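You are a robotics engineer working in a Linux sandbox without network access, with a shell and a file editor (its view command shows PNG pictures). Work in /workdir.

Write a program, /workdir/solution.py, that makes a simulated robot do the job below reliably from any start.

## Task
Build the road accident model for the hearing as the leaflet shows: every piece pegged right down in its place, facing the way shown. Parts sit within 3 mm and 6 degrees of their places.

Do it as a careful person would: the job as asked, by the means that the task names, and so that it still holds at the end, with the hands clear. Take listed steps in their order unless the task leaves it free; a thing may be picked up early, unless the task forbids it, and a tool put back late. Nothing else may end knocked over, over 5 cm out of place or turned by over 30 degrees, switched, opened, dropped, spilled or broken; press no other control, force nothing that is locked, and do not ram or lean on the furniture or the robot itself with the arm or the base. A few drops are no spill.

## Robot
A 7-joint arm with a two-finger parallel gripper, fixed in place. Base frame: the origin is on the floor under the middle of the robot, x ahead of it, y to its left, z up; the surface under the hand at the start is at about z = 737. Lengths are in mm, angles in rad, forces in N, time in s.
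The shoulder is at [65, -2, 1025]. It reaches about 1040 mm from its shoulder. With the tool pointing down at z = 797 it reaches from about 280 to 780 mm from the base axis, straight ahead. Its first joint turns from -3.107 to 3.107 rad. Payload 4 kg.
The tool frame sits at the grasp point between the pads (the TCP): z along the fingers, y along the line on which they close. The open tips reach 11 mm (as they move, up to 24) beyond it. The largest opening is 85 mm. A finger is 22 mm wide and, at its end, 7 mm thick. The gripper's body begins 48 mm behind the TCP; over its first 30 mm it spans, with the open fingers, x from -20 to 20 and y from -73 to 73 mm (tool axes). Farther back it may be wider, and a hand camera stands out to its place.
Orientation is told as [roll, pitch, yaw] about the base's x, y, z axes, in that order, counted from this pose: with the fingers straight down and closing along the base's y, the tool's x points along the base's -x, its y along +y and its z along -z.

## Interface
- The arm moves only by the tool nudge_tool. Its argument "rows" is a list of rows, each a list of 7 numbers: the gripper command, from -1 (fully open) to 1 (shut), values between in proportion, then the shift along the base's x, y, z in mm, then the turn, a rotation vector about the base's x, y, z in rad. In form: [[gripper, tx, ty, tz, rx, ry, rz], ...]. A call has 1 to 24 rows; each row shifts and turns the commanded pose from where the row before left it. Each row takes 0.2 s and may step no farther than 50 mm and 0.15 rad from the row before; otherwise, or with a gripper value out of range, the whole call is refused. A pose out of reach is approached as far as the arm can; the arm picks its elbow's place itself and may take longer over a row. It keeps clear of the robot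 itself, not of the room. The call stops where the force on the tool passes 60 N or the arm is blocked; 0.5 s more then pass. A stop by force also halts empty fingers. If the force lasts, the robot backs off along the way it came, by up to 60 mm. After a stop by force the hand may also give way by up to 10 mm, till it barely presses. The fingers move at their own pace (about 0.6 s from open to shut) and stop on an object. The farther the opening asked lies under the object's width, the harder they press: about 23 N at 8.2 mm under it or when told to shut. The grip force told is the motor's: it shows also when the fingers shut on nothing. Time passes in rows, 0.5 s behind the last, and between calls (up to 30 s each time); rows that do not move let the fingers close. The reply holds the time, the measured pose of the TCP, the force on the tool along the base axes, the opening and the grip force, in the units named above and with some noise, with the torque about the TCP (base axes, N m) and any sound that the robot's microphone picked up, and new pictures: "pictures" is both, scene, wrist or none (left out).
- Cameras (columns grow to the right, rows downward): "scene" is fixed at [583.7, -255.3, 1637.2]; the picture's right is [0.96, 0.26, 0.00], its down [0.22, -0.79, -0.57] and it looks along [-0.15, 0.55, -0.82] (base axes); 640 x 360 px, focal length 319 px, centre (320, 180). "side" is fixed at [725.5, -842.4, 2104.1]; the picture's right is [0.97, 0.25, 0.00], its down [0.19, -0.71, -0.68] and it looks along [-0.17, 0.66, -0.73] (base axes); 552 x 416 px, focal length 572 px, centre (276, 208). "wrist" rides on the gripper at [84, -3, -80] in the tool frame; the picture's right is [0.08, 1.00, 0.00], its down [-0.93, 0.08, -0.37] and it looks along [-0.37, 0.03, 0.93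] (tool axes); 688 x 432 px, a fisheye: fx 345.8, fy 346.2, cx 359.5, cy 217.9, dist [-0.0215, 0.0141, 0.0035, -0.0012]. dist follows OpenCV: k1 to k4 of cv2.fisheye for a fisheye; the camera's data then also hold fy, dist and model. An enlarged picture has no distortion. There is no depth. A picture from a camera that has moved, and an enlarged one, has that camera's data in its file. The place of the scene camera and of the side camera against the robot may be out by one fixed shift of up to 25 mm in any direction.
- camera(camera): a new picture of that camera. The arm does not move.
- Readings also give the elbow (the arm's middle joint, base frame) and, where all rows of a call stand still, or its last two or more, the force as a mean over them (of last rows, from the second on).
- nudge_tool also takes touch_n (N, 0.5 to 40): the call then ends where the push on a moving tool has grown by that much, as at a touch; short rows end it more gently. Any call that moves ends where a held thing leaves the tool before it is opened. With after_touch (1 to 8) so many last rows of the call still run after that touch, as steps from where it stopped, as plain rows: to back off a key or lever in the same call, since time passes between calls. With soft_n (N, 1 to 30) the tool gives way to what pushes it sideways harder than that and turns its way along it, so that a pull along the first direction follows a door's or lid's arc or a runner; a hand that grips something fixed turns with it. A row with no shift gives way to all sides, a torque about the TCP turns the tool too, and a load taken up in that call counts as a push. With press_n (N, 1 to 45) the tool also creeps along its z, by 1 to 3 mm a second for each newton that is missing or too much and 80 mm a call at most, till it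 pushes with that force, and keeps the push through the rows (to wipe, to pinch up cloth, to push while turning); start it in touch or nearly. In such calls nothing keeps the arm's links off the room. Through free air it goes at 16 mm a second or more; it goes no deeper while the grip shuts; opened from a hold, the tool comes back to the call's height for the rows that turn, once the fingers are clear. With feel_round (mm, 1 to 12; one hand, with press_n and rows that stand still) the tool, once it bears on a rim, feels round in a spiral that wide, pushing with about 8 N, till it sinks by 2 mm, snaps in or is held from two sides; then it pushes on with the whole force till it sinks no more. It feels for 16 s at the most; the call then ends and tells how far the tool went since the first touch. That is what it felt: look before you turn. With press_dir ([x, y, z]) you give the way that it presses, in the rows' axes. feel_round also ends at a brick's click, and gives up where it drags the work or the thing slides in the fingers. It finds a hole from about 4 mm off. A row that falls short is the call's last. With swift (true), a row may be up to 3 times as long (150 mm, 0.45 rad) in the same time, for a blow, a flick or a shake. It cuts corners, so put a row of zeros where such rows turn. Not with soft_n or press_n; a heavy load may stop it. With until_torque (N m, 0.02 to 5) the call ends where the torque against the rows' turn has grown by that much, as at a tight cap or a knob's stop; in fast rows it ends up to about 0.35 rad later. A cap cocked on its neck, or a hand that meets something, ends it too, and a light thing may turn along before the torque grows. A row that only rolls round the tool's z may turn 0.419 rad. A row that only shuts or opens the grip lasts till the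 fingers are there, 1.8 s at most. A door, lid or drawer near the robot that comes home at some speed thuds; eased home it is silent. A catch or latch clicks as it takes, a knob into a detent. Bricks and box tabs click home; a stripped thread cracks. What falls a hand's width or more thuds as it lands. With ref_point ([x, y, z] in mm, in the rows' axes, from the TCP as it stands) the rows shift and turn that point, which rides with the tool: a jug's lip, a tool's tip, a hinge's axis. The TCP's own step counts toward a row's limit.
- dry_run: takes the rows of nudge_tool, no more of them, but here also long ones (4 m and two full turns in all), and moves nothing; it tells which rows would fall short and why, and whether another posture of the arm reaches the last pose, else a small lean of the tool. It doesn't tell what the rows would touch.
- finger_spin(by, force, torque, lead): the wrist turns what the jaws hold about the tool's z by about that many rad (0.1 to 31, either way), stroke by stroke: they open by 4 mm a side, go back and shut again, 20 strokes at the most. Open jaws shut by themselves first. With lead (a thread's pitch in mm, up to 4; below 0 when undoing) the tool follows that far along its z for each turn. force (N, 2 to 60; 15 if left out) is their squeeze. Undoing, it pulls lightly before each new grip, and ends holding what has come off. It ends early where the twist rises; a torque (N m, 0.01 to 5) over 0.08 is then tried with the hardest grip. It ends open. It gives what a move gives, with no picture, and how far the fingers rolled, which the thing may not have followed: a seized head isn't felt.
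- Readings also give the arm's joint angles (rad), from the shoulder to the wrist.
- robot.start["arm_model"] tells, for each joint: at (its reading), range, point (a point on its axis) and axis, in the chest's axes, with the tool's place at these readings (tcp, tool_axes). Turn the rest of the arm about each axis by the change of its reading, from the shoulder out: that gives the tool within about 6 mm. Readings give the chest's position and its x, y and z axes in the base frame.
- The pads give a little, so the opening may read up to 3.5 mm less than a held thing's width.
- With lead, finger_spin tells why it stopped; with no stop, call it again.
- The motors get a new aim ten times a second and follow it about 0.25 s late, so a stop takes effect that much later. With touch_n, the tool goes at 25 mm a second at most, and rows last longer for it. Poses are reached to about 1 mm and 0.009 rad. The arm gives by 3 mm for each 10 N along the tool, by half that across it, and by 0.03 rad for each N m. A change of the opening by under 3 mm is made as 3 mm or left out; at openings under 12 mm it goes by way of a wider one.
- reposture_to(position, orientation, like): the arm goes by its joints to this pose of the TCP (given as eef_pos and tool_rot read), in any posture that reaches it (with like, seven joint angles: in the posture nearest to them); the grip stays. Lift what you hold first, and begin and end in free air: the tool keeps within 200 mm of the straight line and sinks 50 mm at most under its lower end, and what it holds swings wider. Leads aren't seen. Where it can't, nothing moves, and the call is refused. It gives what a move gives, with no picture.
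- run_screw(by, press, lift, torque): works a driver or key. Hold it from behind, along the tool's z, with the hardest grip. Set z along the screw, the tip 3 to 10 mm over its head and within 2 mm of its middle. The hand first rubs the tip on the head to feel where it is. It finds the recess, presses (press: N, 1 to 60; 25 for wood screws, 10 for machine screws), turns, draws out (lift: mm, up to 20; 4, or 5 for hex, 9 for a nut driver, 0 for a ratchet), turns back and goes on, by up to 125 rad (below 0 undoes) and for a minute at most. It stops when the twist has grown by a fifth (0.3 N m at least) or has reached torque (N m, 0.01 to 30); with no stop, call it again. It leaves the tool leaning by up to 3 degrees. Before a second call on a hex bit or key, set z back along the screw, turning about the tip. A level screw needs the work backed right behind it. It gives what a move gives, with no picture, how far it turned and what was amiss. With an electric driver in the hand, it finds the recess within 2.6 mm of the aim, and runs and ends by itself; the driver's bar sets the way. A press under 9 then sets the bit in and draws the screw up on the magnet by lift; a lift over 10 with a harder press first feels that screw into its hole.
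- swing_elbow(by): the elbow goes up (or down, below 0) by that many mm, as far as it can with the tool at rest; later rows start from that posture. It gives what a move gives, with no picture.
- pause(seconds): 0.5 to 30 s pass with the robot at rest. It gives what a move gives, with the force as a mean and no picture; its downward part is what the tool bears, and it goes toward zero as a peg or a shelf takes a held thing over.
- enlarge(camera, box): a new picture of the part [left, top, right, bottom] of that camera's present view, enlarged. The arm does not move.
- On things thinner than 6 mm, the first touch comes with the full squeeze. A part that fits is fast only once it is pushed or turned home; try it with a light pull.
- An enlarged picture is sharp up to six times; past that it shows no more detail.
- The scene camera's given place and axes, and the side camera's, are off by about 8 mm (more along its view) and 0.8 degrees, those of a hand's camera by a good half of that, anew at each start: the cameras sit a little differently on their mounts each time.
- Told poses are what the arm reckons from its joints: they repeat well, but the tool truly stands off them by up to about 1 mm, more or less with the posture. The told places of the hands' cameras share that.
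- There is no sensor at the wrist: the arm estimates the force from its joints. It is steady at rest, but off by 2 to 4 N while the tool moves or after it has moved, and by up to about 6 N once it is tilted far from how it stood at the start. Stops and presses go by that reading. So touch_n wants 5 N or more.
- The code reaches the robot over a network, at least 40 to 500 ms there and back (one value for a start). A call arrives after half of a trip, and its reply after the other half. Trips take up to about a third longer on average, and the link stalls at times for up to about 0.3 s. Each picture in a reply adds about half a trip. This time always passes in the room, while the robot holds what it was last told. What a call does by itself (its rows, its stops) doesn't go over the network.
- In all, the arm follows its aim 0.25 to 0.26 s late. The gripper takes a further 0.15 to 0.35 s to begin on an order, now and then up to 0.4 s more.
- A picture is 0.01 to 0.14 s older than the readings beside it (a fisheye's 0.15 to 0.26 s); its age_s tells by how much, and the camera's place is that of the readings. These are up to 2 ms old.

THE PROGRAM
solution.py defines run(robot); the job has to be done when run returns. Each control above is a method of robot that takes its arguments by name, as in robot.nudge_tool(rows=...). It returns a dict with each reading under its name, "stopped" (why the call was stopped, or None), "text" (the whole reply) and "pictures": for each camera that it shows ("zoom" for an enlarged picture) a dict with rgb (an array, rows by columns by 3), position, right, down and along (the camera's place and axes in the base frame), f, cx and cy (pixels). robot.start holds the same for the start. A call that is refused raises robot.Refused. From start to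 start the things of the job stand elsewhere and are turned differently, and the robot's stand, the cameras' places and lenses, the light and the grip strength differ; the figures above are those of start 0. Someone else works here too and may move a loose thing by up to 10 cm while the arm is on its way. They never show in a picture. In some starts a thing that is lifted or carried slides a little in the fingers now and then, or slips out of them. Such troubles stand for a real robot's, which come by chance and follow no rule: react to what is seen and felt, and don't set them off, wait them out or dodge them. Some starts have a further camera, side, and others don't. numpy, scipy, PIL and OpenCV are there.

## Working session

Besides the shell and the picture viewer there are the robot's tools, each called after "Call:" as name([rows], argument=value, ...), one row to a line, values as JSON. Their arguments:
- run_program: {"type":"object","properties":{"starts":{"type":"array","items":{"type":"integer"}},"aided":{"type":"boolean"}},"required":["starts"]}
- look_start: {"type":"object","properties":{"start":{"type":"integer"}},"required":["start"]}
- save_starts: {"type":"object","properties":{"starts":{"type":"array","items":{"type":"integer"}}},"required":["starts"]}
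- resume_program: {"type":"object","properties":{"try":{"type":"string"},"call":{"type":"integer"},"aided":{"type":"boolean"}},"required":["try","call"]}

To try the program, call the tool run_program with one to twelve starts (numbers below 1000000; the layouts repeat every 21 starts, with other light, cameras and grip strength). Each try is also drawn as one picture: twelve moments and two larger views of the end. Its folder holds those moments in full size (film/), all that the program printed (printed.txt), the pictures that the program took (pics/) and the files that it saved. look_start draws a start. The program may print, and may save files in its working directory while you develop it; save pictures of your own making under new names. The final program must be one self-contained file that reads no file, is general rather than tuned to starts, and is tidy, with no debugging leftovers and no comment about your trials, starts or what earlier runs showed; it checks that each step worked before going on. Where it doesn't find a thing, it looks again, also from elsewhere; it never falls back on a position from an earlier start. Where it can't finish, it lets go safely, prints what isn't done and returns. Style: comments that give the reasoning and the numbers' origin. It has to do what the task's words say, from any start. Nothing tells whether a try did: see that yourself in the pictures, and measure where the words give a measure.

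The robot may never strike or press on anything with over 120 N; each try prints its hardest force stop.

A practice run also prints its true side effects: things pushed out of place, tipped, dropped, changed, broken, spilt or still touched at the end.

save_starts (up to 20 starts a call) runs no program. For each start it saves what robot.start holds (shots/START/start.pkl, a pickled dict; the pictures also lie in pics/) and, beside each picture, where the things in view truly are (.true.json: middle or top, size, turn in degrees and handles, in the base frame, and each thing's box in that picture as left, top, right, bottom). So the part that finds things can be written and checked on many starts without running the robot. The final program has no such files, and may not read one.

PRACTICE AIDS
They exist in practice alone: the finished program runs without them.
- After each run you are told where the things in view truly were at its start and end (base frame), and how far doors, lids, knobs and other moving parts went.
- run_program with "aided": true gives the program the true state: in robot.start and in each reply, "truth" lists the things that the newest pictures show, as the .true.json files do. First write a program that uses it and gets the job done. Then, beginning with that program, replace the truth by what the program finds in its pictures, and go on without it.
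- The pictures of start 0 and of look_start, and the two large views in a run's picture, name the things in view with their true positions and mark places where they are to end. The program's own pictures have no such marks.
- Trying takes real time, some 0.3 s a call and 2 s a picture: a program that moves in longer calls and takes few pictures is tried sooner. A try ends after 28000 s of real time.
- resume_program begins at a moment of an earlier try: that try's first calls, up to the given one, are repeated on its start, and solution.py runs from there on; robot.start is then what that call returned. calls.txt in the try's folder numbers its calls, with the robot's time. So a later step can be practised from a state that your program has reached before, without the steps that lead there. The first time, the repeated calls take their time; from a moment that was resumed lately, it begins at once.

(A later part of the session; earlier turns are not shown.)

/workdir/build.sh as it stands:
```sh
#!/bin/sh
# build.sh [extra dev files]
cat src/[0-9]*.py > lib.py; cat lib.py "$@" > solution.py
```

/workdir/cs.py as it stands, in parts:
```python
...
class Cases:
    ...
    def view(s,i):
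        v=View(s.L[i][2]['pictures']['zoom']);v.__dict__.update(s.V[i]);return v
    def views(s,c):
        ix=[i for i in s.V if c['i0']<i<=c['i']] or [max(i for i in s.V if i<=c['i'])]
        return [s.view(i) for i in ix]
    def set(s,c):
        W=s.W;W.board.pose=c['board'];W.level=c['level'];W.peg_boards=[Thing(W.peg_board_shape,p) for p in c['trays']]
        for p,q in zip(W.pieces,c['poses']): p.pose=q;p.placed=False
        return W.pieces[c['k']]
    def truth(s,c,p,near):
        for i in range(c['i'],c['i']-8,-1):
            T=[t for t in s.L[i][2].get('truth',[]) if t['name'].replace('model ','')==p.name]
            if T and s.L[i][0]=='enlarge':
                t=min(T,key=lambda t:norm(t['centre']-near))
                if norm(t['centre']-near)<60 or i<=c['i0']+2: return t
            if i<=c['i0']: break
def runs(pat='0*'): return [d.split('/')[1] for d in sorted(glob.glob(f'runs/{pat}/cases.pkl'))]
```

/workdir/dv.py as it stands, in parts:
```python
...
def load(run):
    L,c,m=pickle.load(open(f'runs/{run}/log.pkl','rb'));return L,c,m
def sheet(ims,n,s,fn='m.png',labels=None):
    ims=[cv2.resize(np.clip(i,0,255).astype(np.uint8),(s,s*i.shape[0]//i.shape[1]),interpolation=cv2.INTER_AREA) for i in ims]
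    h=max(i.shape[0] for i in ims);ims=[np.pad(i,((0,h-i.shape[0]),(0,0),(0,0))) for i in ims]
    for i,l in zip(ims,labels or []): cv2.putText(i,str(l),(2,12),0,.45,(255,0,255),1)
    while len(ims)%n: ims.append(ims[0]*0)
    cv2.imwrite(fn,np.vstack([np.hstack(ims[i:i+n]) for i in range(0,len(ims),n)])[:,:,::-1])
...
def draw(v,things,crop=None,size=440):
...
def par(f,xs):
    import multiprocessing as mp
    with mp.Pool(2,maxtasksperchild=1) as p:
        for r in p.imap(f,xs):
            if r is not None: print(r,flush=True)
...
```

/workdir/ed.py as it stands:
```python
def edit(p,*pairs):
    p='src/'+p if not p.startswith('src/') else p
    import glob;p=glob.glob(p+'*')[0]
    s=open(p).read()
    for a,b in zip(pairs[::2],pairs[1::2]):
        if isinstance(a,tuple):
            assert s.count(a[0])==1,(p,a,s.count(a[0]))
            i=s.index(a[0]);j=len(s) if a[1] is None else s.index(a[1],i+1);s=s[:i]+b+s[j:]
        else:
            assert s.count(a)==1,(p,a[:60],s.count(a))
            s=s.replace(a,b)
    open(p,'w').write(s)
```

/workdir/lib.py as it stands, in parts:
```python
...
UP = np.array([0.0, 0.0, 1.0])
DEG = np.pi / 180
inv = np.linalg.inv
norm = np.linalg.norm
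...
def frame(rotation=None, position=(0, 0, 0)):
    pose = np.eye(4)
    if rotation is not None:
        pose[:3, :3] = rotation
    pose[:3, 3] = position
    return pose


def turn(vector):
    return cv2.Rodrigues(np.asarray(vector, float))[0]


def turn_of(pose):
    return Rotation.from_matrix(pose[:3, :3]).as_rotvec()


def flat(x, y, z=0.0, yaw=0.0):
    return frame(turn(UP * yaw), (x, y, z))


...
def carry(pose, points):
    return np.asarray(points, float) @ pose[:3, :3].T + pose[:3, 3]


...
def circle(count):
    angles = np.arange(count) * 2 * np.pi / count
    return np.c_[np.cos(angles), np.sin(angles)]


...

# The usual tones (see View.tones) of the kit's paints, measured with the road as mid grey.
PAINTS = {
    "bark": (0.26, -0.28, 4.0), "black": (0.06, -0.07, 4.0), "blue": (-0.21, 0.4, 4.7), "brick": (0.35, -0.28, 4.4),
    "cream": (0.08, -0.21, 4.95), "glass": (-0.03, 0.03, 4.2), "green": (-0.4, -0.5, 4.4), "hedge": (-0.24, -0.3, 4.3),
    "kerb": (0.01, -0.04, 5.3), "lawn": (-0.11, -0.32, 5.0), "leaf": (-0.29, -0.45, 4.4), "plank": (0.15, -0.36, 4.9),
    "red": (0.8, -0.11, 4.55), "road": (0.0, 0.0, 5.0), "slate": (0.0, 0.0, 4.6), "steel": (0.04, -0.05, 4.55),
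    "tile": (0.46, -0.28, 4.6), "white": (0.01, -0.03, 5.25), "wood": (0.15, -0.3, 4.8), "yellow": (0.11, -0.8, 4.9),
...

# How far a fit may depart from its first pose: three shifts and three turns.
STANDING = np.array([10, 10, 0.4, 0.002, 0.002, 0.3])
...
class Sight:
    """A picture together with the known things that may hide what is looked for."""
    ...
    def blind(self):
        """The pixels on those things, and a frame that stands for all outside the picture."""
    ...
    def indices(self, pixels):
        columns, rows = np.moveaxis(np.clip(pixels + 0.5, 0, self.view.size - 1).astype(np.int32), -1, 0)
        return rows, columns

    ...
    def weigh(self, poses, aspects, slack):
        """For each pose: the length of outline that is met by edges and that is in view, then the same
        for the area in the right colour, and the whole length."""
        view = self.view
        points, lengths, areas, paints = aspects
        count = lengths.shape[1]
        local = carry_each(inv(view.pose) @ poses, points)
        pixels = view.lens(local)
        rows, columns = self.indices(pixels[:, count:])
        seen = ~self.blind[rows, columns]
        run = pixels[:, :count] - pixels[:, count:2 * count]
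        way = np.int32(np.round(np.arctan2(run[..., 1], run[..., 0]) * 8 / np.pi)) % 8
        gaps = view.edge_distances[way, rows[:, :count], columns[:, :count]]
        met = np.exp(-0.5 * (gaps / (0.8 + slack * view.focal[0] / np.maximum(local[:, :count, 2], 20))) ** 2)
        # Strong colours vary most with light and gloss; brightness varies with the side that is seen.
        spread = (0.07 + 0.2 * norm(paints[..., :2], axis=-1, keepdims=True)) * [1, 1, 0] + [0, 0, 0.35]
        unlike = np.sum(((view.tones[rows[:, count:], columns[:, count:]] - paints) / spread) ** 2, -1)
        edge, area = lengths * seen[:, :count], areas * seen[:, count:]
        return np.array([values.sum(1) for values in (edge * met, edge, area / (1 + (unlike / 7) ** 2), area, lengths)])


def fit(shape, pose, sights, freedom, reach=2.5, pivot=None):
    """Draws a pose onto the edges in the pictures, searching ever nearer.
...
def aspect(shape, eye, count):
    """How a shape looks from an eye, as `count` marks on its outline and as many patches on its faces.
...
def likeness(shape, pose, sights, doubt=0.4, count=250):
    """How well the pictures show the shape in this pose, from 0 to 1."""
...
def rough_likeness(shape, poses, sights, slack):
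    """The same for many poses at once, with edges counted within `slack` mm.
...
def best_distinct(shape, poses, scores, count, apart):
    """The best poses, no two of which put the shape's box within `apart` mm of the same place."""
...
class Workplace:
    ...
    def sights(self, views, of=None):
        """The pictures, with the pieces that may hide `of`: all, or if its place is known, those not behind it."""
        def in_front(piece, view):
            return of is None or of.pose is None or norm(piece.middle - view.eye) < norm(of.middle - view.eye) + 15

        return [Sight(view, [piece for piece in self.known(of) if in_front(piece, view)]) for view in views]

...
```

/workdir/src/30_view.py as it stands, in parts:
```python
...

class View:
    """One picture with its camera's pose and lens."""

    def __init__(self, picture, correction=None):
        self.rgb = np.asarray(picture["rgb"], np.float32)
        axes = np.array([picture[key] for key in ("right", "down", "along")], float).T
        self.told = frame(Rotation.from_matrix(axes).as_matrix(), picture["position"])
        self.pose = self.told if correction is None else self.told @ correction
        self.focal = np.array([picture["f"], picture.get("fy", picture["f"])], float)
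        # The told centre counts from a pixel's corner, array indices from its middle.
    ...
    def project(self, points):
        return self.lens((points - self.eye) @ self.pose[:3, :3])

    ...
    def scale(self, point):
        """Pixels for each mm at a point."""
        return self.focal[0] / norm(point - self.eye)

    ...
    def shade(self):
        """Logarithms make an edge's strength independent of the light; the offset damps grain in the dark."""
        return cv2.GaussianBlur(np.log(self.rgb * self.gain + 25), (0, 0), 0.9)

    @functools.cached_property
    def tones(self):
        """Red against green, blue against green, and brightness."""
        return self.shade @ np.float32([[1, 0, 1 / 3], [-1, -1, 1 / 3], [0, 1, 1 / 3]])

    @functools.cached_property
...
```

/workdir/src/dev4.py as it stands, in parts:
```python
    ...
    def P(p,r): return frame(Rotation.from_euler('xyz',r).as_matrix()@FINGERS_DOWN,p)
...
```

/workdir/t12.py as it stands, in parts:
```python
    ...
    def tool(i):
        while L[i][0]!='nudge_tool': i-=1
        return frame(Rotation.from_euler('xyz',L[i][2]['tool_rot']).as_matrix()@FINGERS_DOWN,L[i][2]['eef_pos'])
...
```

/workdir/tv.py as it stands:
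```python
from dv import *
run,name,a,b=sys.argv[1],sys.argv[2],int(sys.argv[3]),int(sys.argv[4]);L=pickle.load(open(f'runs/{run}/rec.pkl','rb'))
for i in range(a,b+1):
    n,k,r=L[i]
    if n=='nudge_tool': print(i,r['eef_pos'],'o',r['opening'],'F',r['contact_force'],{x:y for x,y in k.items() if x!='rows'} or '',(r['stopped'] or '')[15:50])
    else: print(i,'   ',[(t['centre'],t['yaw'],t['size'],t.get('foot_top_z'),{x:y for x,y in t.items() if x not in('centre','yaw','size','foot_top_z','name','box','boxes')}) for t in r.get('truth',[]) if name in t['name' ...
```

```bash
cd /workdir && ./build.sh && cat > t13.py <<'E'
from cs import *
# paints as measured in the confirm pictures
def f(run):
    K=Cases(run);D={};sc={}
    for c in K.C:
        if c['what']!='confirm': continue
        p=K.set(c);t=K.truth(c,p,p.middle)
        if t is None or len(sc.get(p.name,[]))>=4: continue
        v=K.views(c)[0];S=K.W.sights([v],p);P=fit(p.shape,p.pose,S,STANDING,pivot=flat(*p.middle))
        if norm(carry(P,p.shape.middle)-t['centre'])>4: continue
        a=aspect(p.shape,carry(inv(P),v.eye),250);w=S[0].weigh(P[None],[x[None] for x in a],.5)[:,0];sc.setdefault(p.name,[]).append((w[0]/w[1],w[2]/w[3]))
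        r,cc=S[0].indices(v.project(carry(P,a[0][500:])));ok=~S[0].blind[r,cc]
        for n in ('red','yellow','blue','white','hedge','leaf','brick','tile','zinc','steel','slate','black'):
            m=ok&(abs(a[3]-np.float32(PAINTS[n])).sum(1)<1e-4)
            if m.sum()>40: D.setdefault(n,[]).append(np.median(v.tones[r,cc][m],0))
    return run+'\n  '+' '.join(f"{n}{np.mean(x,0).round(2)}" for n,x in D.items())+'\n  '+' '.join(f"{n[:5]} {np.min(x,0)[0]:.2f}/{np.min(x,0)[1]:.2f}" for n,x in sc.items())
par(f,runs())
E
sleep 240; cat rp.txt; python t13.py
```

```text
(101, 940)
(103, 930)
(100, 796)
(105, 596)
012_start100
  blue[-0.24  0.42  4.77] red[ 0.91 -0.01  4.66] yellow[ 0.1  -0.84  5.05] white[ 0.   -0.01  5.46] hedge[-0.24 -0.33  4.5 ] brick[ 0.33 -0.24  4.66] slate[ 0.02 -0.02  4.62] tile[ 0.42 -0.23  4.75] black[ 0.06 -0.05  4.14] zinc[-0.   -0.    5.11] steel[ 0.01 -0.02  4.5 ] leaf[-0.24 -0.38  4.58]
  blue  0.89/0.93 red c 0.91/0.95 yello 0.90/0.95 van 0.80/0.97 hedge 0.94/0.99 shop 0.89/0.84 house 0.91/0.98 traff 0.93/0.63 stree 0.94/0.97 bus s 0.72/0.80 tree 0.92/0.95
012_start101
  blue[-0.2   0.33  4.72] red[ 0.67 -0.06  4.61] yellow[ 0.07 -0.57  4.88] white[ 0.   -0.04  5.21] hedge[-0.24 -0.28  4.46] slate[ 0.02 -0.01  4.77] brick[ 0.34 -0.11  4.45] tile[ 0.42 -0.19  4.52] black[ 0.04 -0.05  4.26] zinc[ 0.   -0.01  5.14] steel[ 0.03 -0.05  4.06] leaf[-0.23 -0.35  4.5 ]
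  blue  0.87/0.92 red c 0.89/0.95 yello 0.90/0.92 van 0.88/0.94 hedge 0.99/0.99 shop 0.93/0.93 house 0.91/0.97 traff 0.95/0.66 stree 0.92/0.99 bus s 0.78/0.90 tree 0.86/0.94
012_start103
  blue[-0.3   0.36  4.73] red[1.19 0.42 4.77] yellow[ 0.21 -0.97  5.06] white[ 0.02 -0.05  5.19] hedge[-0.22 -0.29  4.31] brick[ 0.35 -0.26  4.42] slate[ 0.02 -0.    4.58] tile[0.51 0.   4.78] black[ 0.06 -0.06  4.05] zinc[ 0.01 -0.    5.12] steel[ 0.04 -0.05  3.94]
  blue  0.97/0.95 red c 0.94/0.50 yello 0.94/0.93 van 0.88/0.96 hedge 0.98/0.99 shop 0.96/0.97 house 0.91/0.87 traff 0.97/0.85 stree 0.97/0.99 bus s 0.94/0.93
012_start105
  blue[-0.17  0.39  4.8 ] red[ 0.93 -0.18  4.52] yellow[ 0.08 -0.82  4.98] white[-0.01 -0.01  5.46] hedge[-0.21 -0.3   4.4 ] brick[ 0.39 -0.11  4.58] slate[ 0.02 -0.03  4.58] tile[ 0.42 -0.09  4.78] black[ 0.07 -0.05  4.16] steel[ 0.01 -0.02  4.88] zinc[ 0.   -0.02  5.09]
  blue  0.92/0.93 red c 0.89/0.96 yello 0.90/0.94 van 0.88/0.99 hedge 0.99/0.98 shop 0.93/0.90 house 0.92/0.88 traff 0.96/0.88 stree 0.84/0.97 bus s 0.76/0.76
```

```bash
cd /workdir && cat rp.txt; cat t3.py; python - <<'E'
from dv import *
P=dict(PAINTS);P.update(red=(.9,0,4.62),yellow=(.12,-.85,4.98),brick=(.35,-.22,4.48),tile=(.45,-.18,4.68),hedge=(-.23,-.3,4.38),white=(.01,-.03,5.3),leaf=(-.27,-.41,4.46),zinc=(0,-.01,5.05),black=(.06,-.06,4.06),steel=(.03,-.04,4.5),blue=(-.22,.38,4.73))
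print(', '.join(f'"{n}": {tuple(int(round(x)) for x in np.exp(l-(a+b)/3+np.array([a,0,b]))-25)}' for n,(a,b,l) in P.items()))
E
```

```text
(101, 940)
(103, 930)
(100, 796)
(105, 596)
from dv import *
K=make_kit();GT=pickle.load(open('gt.pkl','rb'))
def f(s):
    tags,V,board,T=survey(s);g=white_balance(V[:5],board);out=f'{s}:';t0=time.time()
    for v in V: v.gain=g
    shape=peg_board_shape()
    for side,i in ((-1,5),(1,11)):
        c=np.array([60,0,0])+turn(UP*side*.62)@(board[:3,3]-[60,0,0])*[1.2,1.2,1]
        sc,tray=search(shape,spread_out(flat(*c),(250,250),12,np.arange(0,180,6)*DEG),[Sight(V[i],[Thing(junction_shape(),board)])],STANDING,8)
        e=min(norm(p[:3,3]-tray[:3,3]) for n,p in GT[s] if n=='peg board');out+=f'\n tray {sc:.2f} e{e:.1f}'
        S=[Sight(v) for v in V[i+1:i+6:2]];fp=[]
        for n,k in K.items():
            yaws=np.arange(0,360/len(k.twins),90 if len(k.pegs)==2 else 30)*DEG
            sc,p=search(k.shape,spread_out(tray,PEG_BOARD_HALF-15,4.5,yaws),S,STANDING)
            d=[inv(q)@p for m,q in GT[s] if m==n and norm(q[:2,3]-tray[:2,3])<180]
            if d:
                bad=norm(d[0][:3,3])>1.5 or min(abs(wrap(yaw_of(d[0])-t)) for t in k.twins)>(.3 if n=='tree' else .06)
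                out+=f' {n.split()[0][:4]} {sc:.2f}'+(f'!!{d[0][:3,3]}{yaw_of(d[0])/DEG:.0f}' if bad else '')
            else: fp.append((round(sc,2),n))
        out+=f' FP {max(fp)}'
    return out+f' t={time.time()-t0:.0f}'
par(f,[int(a) for a in sys.argv[1:]] or SS)
"bark": (46, 30, 17), "black": (37, 33, 30), "blue": (61, 82, 132), "brick": (95, 59, 43), "cream": (135, 122, 95), "glass": (40, 42, 44), "green": (49, 85, 42), "hedge": (51, 70, 46), "kerb": (179, 177, 169), "lawn": (128, 146, 99), "leaf": (58, 83, 47), "plank": (142, 119, 75), "red": (160, 50, 50), "road": (123, 123, 123), "slate": (74, 74, 74), "steel": (68, 65, 62), "tile": (129, 73, 57), "white": (179, 177, 171), "wood": (123, 103, 70), "yellow": (184, 161, 54), "zinc": (132, 132, 130)
```

```bash
cd /workdir && python - <<'E'
from ed import edit
edit('30_','''        """Red against green, blue against green, and brightness."""
        return self.shade @ np.float32([[1, 0, 1 / 3], [-1, -1, 1 / 3], [0, 1, 1 / 3]])
''','''        return tones_of(self.shade)
''',
'''        """Logarithms make an edge's strength independent of the light; the offset damps grain in the dark."""
        return cv2.GaussianBlur(np.log(self.rgb * self.gain + 25), (0, 0), 0.9)
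''','''        return cv2.GaussianBlur(shade_of(self.rgb * self.gain), (0, 0), 0.9)
''',
'''class View:
''','''def shade_of(rgb):
    """Logarithms make an edge's strength independent of the light; the offset damps grain in the dark."""
    return np.log(np.float32(rgb) + 25)


def tones_of(shade):
    """A colour's place on the colour wheel (grey in the middle, pure colours at radius 1) and its brightness."""
    wheel = np.exp(shade - shade.max(-1, keepdims=True)) @ np.float32(circle(3))
    return np.concatenate([wheel, shade.mean(-1, keepdims=True)], -1)


class View:
''')
edit('60_',('# The usual tones','# How far a fit'),'''# The usual colours of the kit's paints, measured with the road as mid grey.
PAINTS = {name: tones_of(shade_of(rgb)) for name, rgb in {
    "bark": (46, 30, 17), "black": (37, 33, 30), "blue": (61, 82, 132), "brick": (95, 59, 43),
    "cream": (135, 122, 95), "glass": (40, 42, 44), "green": (49, 85, 42), "hedge": (51, 70, 46),
    "kerb": (179, 177, 169), "lawn": (128, 146, 99), "leaf": (58, 83, 47), "plank": (142, 119, 75),
    "red": (160, 50, 50), "road": (123, 123, 123), "slate": (74, 74, 74), "steel": (68, 65, 62),
    "tile": (129, 73, 57), "white": (179, 177, 171), "wood": (123, 103, 70), "yellow": (184, 161, 54),
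    "zinc": (132, 132, 130)}.items()}

''','spread = (0.07 + 0.2 * norm','spread = (0.06 + 0.14 * norm')
E
./build.sh; sleep 100; cat rp.txt; python t13.py | grep -v '\['; python t3.py 0 1 2 7 8 9
```

```text
(101, 940)
(103, 930)
(100, 796)
(105, 596)
(102, 372)
(104, 107)
012_start100
  blue  0.89/0.92 red c 0.91/0.95 yello 0.90/0.95 van 0.80/0.97 hedge 0.94/0.98 shop 0.89/0.81 house 0.91/0.98 traff 0.93/0.61 stree 0.94/0.95 bus s 0.72/0.77 tree 0.92/0.96
012_start101
  blue  0.87/0.91 red c 0.89/0.95 yello 0.90/0.92 van 0.88/0.92 hedge 0.99/0.98 shop 0.93/0.94 house 0.91/0.97 traff 0.95/0.64 stree 0.92/0.98 bus s 0.78/0.91 tree 0.86/0.96
012_start102
  blue  0.96/0.89 red c 0.93/0.95 yello 0.93/0.93 van 0.80/0.96 hedge 0.97/0.99 shop 0.90/0.92 house 0.93/0.97 traff 0.96/0.74
012_start103
  blue  0.97/0.95 red c 0.94/0.91 yello 0.94/0.94 van 0.88/0.95 hedge 0.98/0.98 shop 0.96/0.96 house 0.91/0.90 traff 0.97/0.79 stree 0.97/0.98 bus s 0.94/0.93
012_start104
  blue  0.93/0.85 red c 0.90/0.84 yello 0.93/0.88
012_start105
  blue  0.92/0.92 red c 0.89/0.96 yello 0.90/0.94 van 0.88/0.99 hedge 0.99/0.97 shop 0.93/0.95 house 0.92/0.85 traff 0.96/0.89 stree 0.84/0.94 bus s 0.76/0.67
0:
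 tray 0.68 e0.4 blue 0.76 yell 0.77 hous 0.90 traf 0.71 bus 0.81 tree 0.91 FP (0.28, 'red car')
 tray 0.58 e0.7 red 0.74 van 0.76 hedg 0.91 shop 0.82 traf 0.79 stre 0.84 tree 0.87 FP (0.38, 'bus shelter') t=25
1:
 tray 0.62 e0.4 blue 0.73 yell 0.77 hous 0.87 traf 0.73 bus 0.81 tree 0.89 FP (0.24, 'shop')
 tray 0.56 e0.3 red 0.78 van 0.78 hedg 0.91 shop 0.82 traf 0.78 stre 0.84 tree 0.80 FP (0.31, 'house') t=25
2:
 tray 0.64 e0.6 blue 0.73 red 0.75 hous 0.88 traf 0.65 bus 0.80 tree 0.88 FP (0.29, 'yellow car')
 tray 0.61 e0.5 yell 0.74 van 0.77 hedg 0.89 shop 0.80 traf 0.75 stre 0.83 tree 0.87 FP (0.33, 'bus shelter') t=24
7:
 tray 0.66 e0.1 blue 0.72 red 0.76 hous 0.83 traf 0.63 bus 0.77 tree 0.86 FP (0.25, 'yellow car')
 tray 0.60 e0.5 yell 0.76 van 0.75 hedg 0.85 shop 0.81 traf 0.71 stre 0.81 tree 0.79 FP (0.33, 'red car') t=24
8:
 tray 0.73 e0.6 blue 0.74 yell 0.80 hous 0.88 traf 0.68 bus 0.79 tree 0.91 FP (0.26, 'red car')
 tray 0.63 e0.9 red 0.74 van 0.78 hedg 0.90 shop 0.81 traf 0.81 stre 0.82 tree 0.88 FP (0.33, 'bus shelter') t=24
9:
 tray 0.61 e1.1 blue 0.72 van 0.82 hedg 0.91 shop 0.83 traf 0.65 stre 0.77 tree 0.90 FP (0.36, 'bus shelter')
 tray 0.67 e0.5 red 0.72 yell 0.76 hous 0.85 traf 0.80 bus 0.70 tree 0.91 FP (0.2, 'shop') t=24
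```

```bash
cd /workdir && cat > t14.py <<'E'
from cs import *
ims=[];lab=[]
for run in runs():
    K=Cases(run)
    for c in K.C:
        if c['what']!='confirm': continue
        p=K.set(c);t=K.truth(c,p,p.middle)
        if t is None or p.name not in('traffic light','bus shelter'): continue
        v=K.views(c)[0];S=K.W.sights([v],p);P=fit(p.shape,p.pose,S,STANDING,pivot=flat(*p.middle))
        if norm(carry(P,p.shape.middle)-t['centre'])>4: continue
        l=likeness(p.shape,P,S);ims.append((l,draw(v,[(p.shape,P)],carry(P,p.shape.box),300),f"{run[-3:]}:{c['i']} {l:.2f}"))
ims.sort(key=first);print([round(i[0],2) for i in ims]);ims=ims[:10]
sheet([i[1] for i in ims],5,260,labels=[i[2] for i in ims])
E
python t14.py
```

```text
[0.58, 0.59, 0.59, 0.6, 0.61, 0.61, 0.63, 0.64, 0.66, 0.67, 0.69, 0.71, 0.71, 0.72, 0.72, 0.74, 0.75, 0.77, 0.78, 0.79, 0.8, 0.8, 0.8, 0.8, 0.81, 0.81, 0.81, 0.82, 0.83, 0.83, 0.83, 0.83, 0.83, 0.83, 0.84, 0.84, 0.84, 0.84, 0.84, 0.84, 0.85, 0.85, 0.85, 0.85, 0.86, 0.86, 0.86, 0.86, 0.86, 0.86, 0.87, 0.87, 0.87, 0.87, 0.88, 0.88, 0.88, 0.88, 0.88, 0.88, 0.88, 0.88, 0.89, 0.89, 0.89, 0.89, 0.9, 0.9, 0.91, 0.91, 0.92, 0.92, 0.94, 0.95, 0.96, 0.96, 0.97]
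```

View /workdir/m.png

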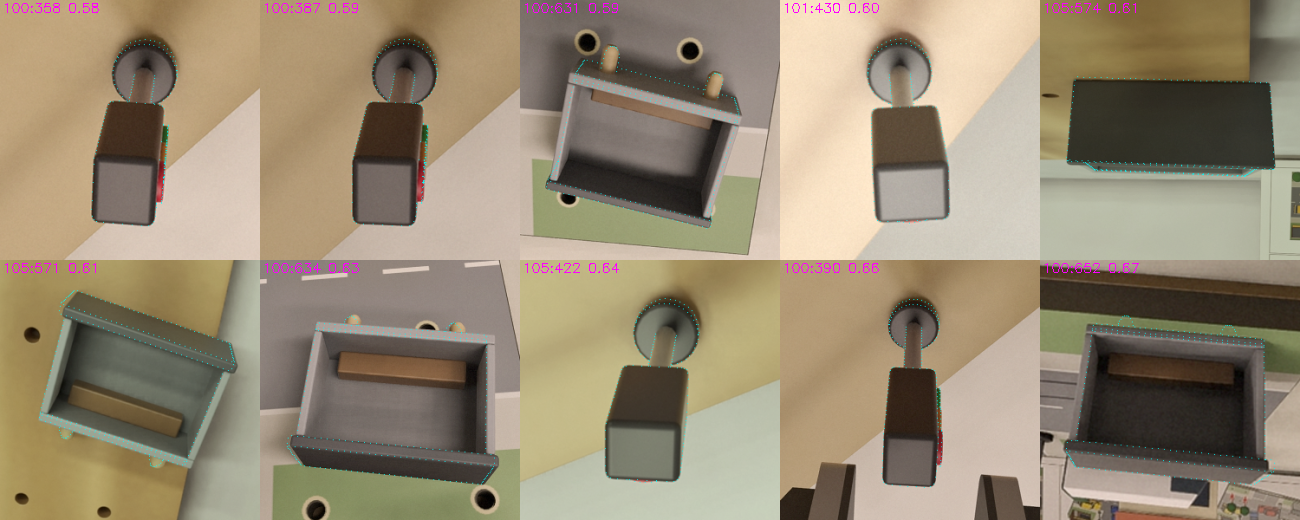

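```bash
cd /workdir && python - <<'E'
from ed import edit
edit('60_','"black": (37, 33, 30)','"black": (50, 44, 40)',
'''def spread_out(''','''def follow_in_hand(shape, held, view):
    """A gripped piece's pose in the tool's axes, given the last one.

    One picture tells little about depth and pitch, so a change is believed only if it fits clearly better:
    a slide, which is common, by a little, and a turn between the pads, which is rare, by much."""
    sights, expected = [Sight(view)], view.tool @ held
    pads = view.tool @ frame(None, 12 * UP)
    found = [(likeness(shape, expected, sights), expected)]
    for margin, freedom, pitches in ((0.02, SLIDING, [0]), (0.12, PIVOTING, range(-30, 31, 2))):
        seeds = np.array([pads @ frame(turn([0, pitch * DEG, 0]), (x, 0, z)) @ inv(pads) @ expected
                          for x in range(-14, 15, 2) for z in range(-12, 17, 2) for pitch in pitches])
        for start in (expected, *best_distinct(shape, seeds, rough_likeness(shape, seeds, sights, 1.2), 3, 4)):
            pose = fit(shape, start, sights, freedom, 1.5, pads)
            found.append((likeness(shape, pose, sights) - margin - 0.004 * norm((pose - expected)[:3, 3]), pose))
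    score, pose = max(found, key=first)
    return inv(view.tool) @ pose if score > 0.3 else held


def spread_out(''',
'''FREE = np.array([10, 10, 10, 0.3, 0.3, 0.3])
''','''FREE = np.array([10, 10, 10, 0.3, 0.3, 0.3])
# Between the pads a piece can slide along the tool's x and z and turn about its y, and hardly else.
SLIDING = np.array([5, 0.5, 5, 0.005, 0.005, 0.01])
PIVOTING = np.array([5, 0.5, 5, 0.01, 0.3, 0.015])
''')
E
./build.sh; cat > t15.py <<'E'
from cs import *
# in-hand measurement against the truth
def f(run):
    K=Cases(run);out=[];last=None;E=[];ims=[];lab=[]
    for c in K.C:
        if c['what']!='look_in_hand': continue
        p=K.set(c);v=K.views(c)[0]
        if last is None or not np.allclose(last,c['held']):
            held=c['held'];last=c['held1']
            if v.scale(v.tool[:3,3])<5.0 and np.ptp(np.reshape(K.L[c['i']][1]['box'],(2,2)),axis=0)[0]>380: continue
        last=c['held1'];h0=held;held=follow_in_hand(p.shape,held,v);P=v.tool@held;t=K.truth(c,p,P[:3,3])
        if t is None: continue
        e=lambda P:(carry(P,p.shape.middle)-t['centre'],np.arccos(min(1,P[2,2]))/DEG-t.get('tilt',0))
        d,a=e(P);d1,a1=e(v.tool@c['held1']);E.append((norm(d),abs(a),norm(d1),abs(a1)));l=likeness(p.shape,P,[Sight(v)])
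        if norm(d)>2.6 or abs(a)>2.2 or l<.55:
            out.append(f"  {c['i']} {p.name[:6]} w{c['width']} {l:.2f} d{d.round(1)} a{a:.1f} tilt{t.get('tilt',0)} old {norm(d1):.1f} {a1:.0f}")
            if held is not h0 or not lab or c['i']-int(lab[-1].split()[0])>8: ims.append(draw(v,[(p.shape,P)],carry(P,p.shape.box),300));lab.append(f"{c['i']} {l:.2f}")
    pickle.dump((ims,lab),open(f'/tmp/{run}.pkl','wb'))
    return '\n'.join([f'{run} n{len(E)} mean {np.mean(E,0)} max {np.max(E,0)}']+out[:12])
R=runs(sys.argv[1] if sys.argv[1:] else '0*');par(f,R)
ims=[];lab=[]
for r in R: a,b=pickle.load(open(f'/tmp/{r}.pkl','rb'));ims+=a;lab+=[r[-3:]+':'+x for x in b]
sheet(ims[:15],5,260,labels=lab)
E
python t15.py
```

```text
012_start100 n64 mean [1.43 0.68 1.72 0.82] max [5.   2.47 7.37 4.26]
  349 traffi w14.0 0.78 d[-1.4 -1.8 -1.7] a-0.4 tilt1 old 1.6 -1
  457 street w5.4 0.51 d[-0.5 -1.4  0.4] a-0.7 tilt2 old 4.2 3
  460 street w5.4 0.54 d[-1.2 -0.6  0.1] a1.4 tilt2 old 2.2 -1
  462 street w5.4 0.52 d[-0.6 -0.3 -0.5] a1.1 tilt1 old 3.4 1
  470 street w5.4 0.55 d[-1.  -0.7 -0.4] a1.4 tilt1 old 2.5 -1
  649 bus sh w66.0 0.53 d[ 4.1  1.4 -2.6] a-0.5 tilt3 old 7.4 -2
  721 tree w40.0 0.74 d[-0.4 -0.7 -0. ] a-2.3 tilt3 old 1.4 -0
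  770 bus sh w28.0 0.71 d[ 1.9 -3.  -1.5] a1.4 tilt0 old 3.3 4
  779 bus sh w28.0 0.64 d[ 0.5 -1.2 -0.3] a2.5 tilt0 old 2.5 3
012_start101 n38 mean [1.76 0.55 3.21 1.5 ] max [10.67  5.12 20.15  8.68]
  769 street w12.0 0.84 d[-5.5 -2.6 -8.8] a5.1 tilt9 old 12.6 -8
  869 bus sh w66.0 0.78 d[-2.4 -0.8 -2.1] a0.2 tilt2 old 3.0 -1
  874 bus sh w66.0 0.77 d[-1.6 -0.6 -2.5] a-0.4 tilt3 old 3.1 -3
  878 bus sh w66.0 0.79 d[-1.4 -0.7 -2.3] a-0.3 tilt2 old 3.1 -0
012_start102 n18 mean [1.05137923 0.38549246 1.13958097 0.51225843] max [1.64173034 0.94773992 1.75583383 1.72675831]
012_start103 n26 mean [1.37036861 0.40597587 3.75682066 3.58400956] max [ 3.20687436  2.08533735 23.64256906 27.8212149 ]
  819 traffi w14.0 0.82 d[-1.9  1.3 -2.2] a2.1 tilt89 old 1.6 1
012_start104 n6 mean [1.56999019 0.94924824 1.59886259 0.81648199] max [1.70362868 2.54960973 1.73197401 2.49589326]
  68 blue c w34 0.75 d[-0.9 -0.1  1.4] a-2.5 tilt3 old 1.7 -2
012_start105 n42 mean [1.9818986  1.24969457 3.21699593 3.20500033] max [11.43744043 14.3160716  13.79991579 23.71190498]
  223 shop w76 0.46 d[-0.7  0.2  1.6] a0.2 tilt0 old 1.8 0
  227 shop w76 0.42 d[-8.4 -7.6  1.4] a0.1 tilt0 old 11.4 0
  296 house w46.6 0.64 d[ 1.1 -1.7  1.9] a-0.1 tilt2 old 8.4 14
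  298 house w46.6 0.59 d[ 0.9 -0.5  2.5] a0.3 tilt14 old 6.9 -14
  302 house w46.6 0.58 d[ 2.6 -0.7  0.9] a-4.3 tilt20 old 10.1 -17
  306 house w46.6 0.58 d[ 2.2 -1.5  0.4] a-4.1 tilt18 old 10.5 -18
  309 house w46.6 0.56 d[ 1.9 -0.8  0.1] a-4.1 tilt18 old 10.2 -18
  313 house w46.6 0.48 d[ 2.9 -1.2 -3.2] a-10.1 tilt25 old 13.8 -24
  589 bus sh w66.0 0.88 d[ 3.4  3.7 -3.4] a-14.3 tilt19 old 11.4 -13
```

View /workdir/m.png

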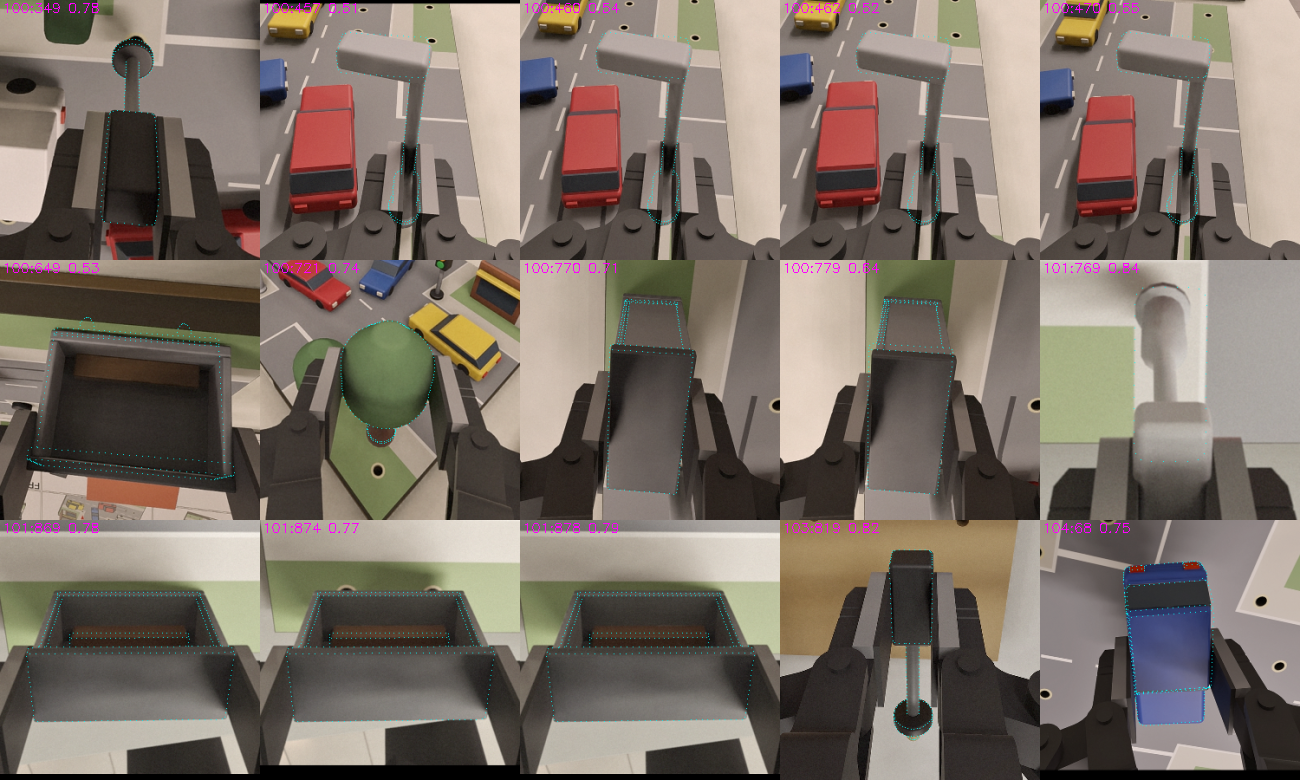

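```bash
cd /workdir && python tv.py 012_start101 lamp 756 772 | cut -c1-150; python tv.py 012_start105 shelter 582 590 | cut -c1-150;  python tv.py 012_start105 shop 216 229 | cut -c1-150
```

```text
756 [211.5, 645.3, 881.3] o 23.9 F [3.1, 0.6, 1.3] {'touch_n': 15} 
757 [211.2, 645.2, 881.4] o 12.0 F [2.8, 1.1, -1.1]  
758 [211.0, 645.2, 895.7] o 12.0 F [-0.3, -0.3, -0.7]  
759 [210.7, 645.7, 913.6] o 12.0 F [2.9, -1.3, -1.6]  
760 [403.0, 304.4, 914.0] o 12.0 F [3.4, 1.1, 0.0]  
761 [402.9, 304.8, 914.3] o 12.0 F [3.5, 0.7, 0.6]  
762     [([407.0, 307.0, 849.0], 126.0, [16.0, 34.0, 115.0], [791.0, 906.0], {'tilt': 0})]
763 [392.7, 296.4, 918.1] o 12.0 F [3.4, -0.1, -2.4] {'touch_n': 15} 
764     [([405.0, 305.0, 854.0], 126.0, [16.0, 34.0, 115.0], [794.0, 913.0], {'tilt': 9})]
765 [394.0, 298.2, 913.4] o 12.0 F [2.5, 1.6, 0.2] {'touch_n': 15} 
766     [([407.0, 307.0, 849.0], 126.0, [16.0, 34.0, 115.0], [790.0, 909.0], {'tilt': 9})]
767 [393.1, 296.5, 913.5] o 12.0 F [3.3, 1.3, -1.2]  
768 [393.1, 296.5, 891.4] o 12.0 F [2.8, 2.7, -0.2] {'touch_n': 8} 
769     [([406.0, 305.0, 827.0], 126.0, [16.0, 34.0, 115.0], [768.0, 887.0], {'tilt': 9})]
770 [393.0, 296.3, 891.8] o 23.7 F [1.5, 1.7, -0.8]  
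771 [388.2, 292.2, 930.9] o 23.7 F [0.5, -0.4, -0.9]  
772     [([294.0, 130.0, 17.0], 11.0, [16.0, 34.0, 115.0], [8.0, 26.0], {'tilt': 91})]
582 [543.2, 180.0, 845.5] o 66.0 F [-1.0, -0.3, -0.4] {'touch_n': 15} 
583     [([550.0, 187.0, 812.0], -46.0, [66.0, 28.0, 57.0], [781.0, 843.0], {'tilt': 10})]
584 [542.7, 182.2, 830.7] o 66.0 F [-1.3, 0.3, 0.1] {'touch_n': 15} 
585     [([552.0, 191.0, 797.0], -46.0, [66.0, 28.0, 57.0], [768.0, 827.0], {'tilt': 4})]
586 [537.1, 175.8, 831.0] o 66.0 F [-1.8, 0.5, 0.5]  
587 [537.2, 176.3, 824.0] o 66.0 F [-1.6, -0.4, 0.9] {'touch_n': 8} 7: the force on the tool changed by
588 [536.9, 177.9, 820.7] o 66.0 F [0.4, -2.8, 9.1] {'press_n': 12, 'feel_round': 3, 'press_dir': [0, 0, -1]} 
589     [([542.0, 182.0, 790.0], -47.0, [66.0, 28.0, 57.0], [758.0, 822.0], {'tilt': 19})]
590 [536.5, 177.9, 820.7] o 78.9 F [-1.9, -0.2, 2.4]  
216 [281.2, 477.7, 807.6] o 75.9 F [-2.3, 0.1, -2.6]  
217 [281.2, 477.8, 869.0] o 75.9 F [-1.0, 0.2, -4.0]  
218 [369.2, 381.4, 869.3] o 75.9 F [-1.4, 0.8, -1.9]  
219     [([365.0, 378.0, 851.0], -46.0, [76.0, 51.0, 62.0], [819.0, 882.0], {'tilt': 1})]
220 [371.8, 382.4, 830.3] o 75.9 F [-0.5, -0.4, -1.7] {'touch_n': 15} 
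221     [([368.0, 379.0, 812.0], -46.0, [76.0, 51.0, 62.0], [780.0, 843.0], {'tilt': 1})]
222 [370.5, 383.0, 817.3] o 75.9 F [-1.3, -0.4, -1.6] {'touch_n': 15} 
223     [([367.0, 379.0, 799.0], -46.0, [76.0, 51.0, 62.0], [768.0, 830.0], {'tilt': 0})]
224 [370.5, 383.0, 817.4] o 75.9 F [-1.3, -0.4, -1.6]  
225 [370.8, 383.4, 812.0] o 75.9 F [-1.3, -0.1, -1.7] {'touch_n': 8} 6: the force on the tool changed by
226 [369.9, 382.3, 802.1] o 75.9 F [-0.7, 1.3, -0.4] {'press_n': 12, 'feel_round': 3, 'press_dir': [0, 0, -1]} 3: it sank and bears again, or is h
227     [([366.0, 378.0, 783.0], -46.0, [76.0, 51.0, 62.0], [752.0, 814.0], {'tilt': 0})]
228 [369.9, 382.3, 802.0] o 85.1 F [-0.3, 0.6, -0.9]  
229 [383.7, 396.1, 836.5] o 84.8 F [0.2, 0.1, -0.7]  
```

```bash
cd /workdir && cat > t16.py <<'E'
from cs import *
ims=[];lab=[]
for a in sys.argv[1:]:
    run,ns=a.split(':');K=Cases(run);ns=[int(n) for n in ns.split(',')];last=None
    for c in K.C:
        if c['what']!='look_in_hand' or not min(ns)-14<c['i']<=max(ns): continue
        p=K.set(c);v=K.views(c)[0]
        if last is None or not np.allclose(last,c['held']): held=c['held'];last=c['held1'];continue
        last=c['held1'];h0=held;held=follow_in_hand(p.shape,held,v);S=[Sight(v)]
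        print(c['i'],(held-h0)[:3,3],turn_of(held@inv(h0))/DEG,likeness(p.shape,v.tool@h0,S),likeness(p.shape,v.tool@held,S))
        if c['i'] in ns: ims.append(draw(v,[(p.shape,v.tool@h0),(p.shape,v.tool@held)],carry(v.tool@held,p.shape.box),440));lab.append(c['i'])
sheet(ims,3,440,labels=lab)
E
python t16.py 012_start101:766,769 012_start105:223,227 012_start101:869 012_start100:649
```

```text
764 [ 0. -0.  0.] [ 0. -0. -0.] 0.6052884499674858 0.6052884499674858
766 [ 0. -0.  0.] [ 0.  0. -0.] 0.5939476318939285 0.5939476318939285
769 [-25.26  -0.12   0.6 ] [  0.01 -23.51  -0.08] 0.6102488418734962 0.8362081831666147
221 [-0.38 -0.28 -0.16] [ 0.2   0.   -0.17] 0.7328363061258377 0.8257384948335386
223 [ 0. -0.  0.] [-0.  0. -0.] 0.45700653936004315 0.45700653936004315
227 [-8.96  0.04  6.15] [-0.07 -0.02  0.09] 0.3118950295689227 0.41703493734863956
863 [-0.59 -0.27 -0.06] [ 0.07  0.03 -0.3 ] 0.6799795084652153 0.7504548171425433
865 [-0.  0.  0.] [0. 0. 0.] 0.7723694445869158 0.7723694445869158
869 [-0.58  0.05  0.36] [ 0.   -0.08 -0.1 ] 0.7574410129138653 0.7839569367703111
643 [-0. -0.  0.] [-0.  0.  0.] 0.6268502463633358 0.6268502463633358
645 [-0.68  0.18  1.12] [-0.05  0.01  0.35] 0.6090863812963617 0.6490999786682871
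649 [ 0. -0.  0.] [-0.  0. -0.] 0.5262111524464305 0.5262111524464305
```

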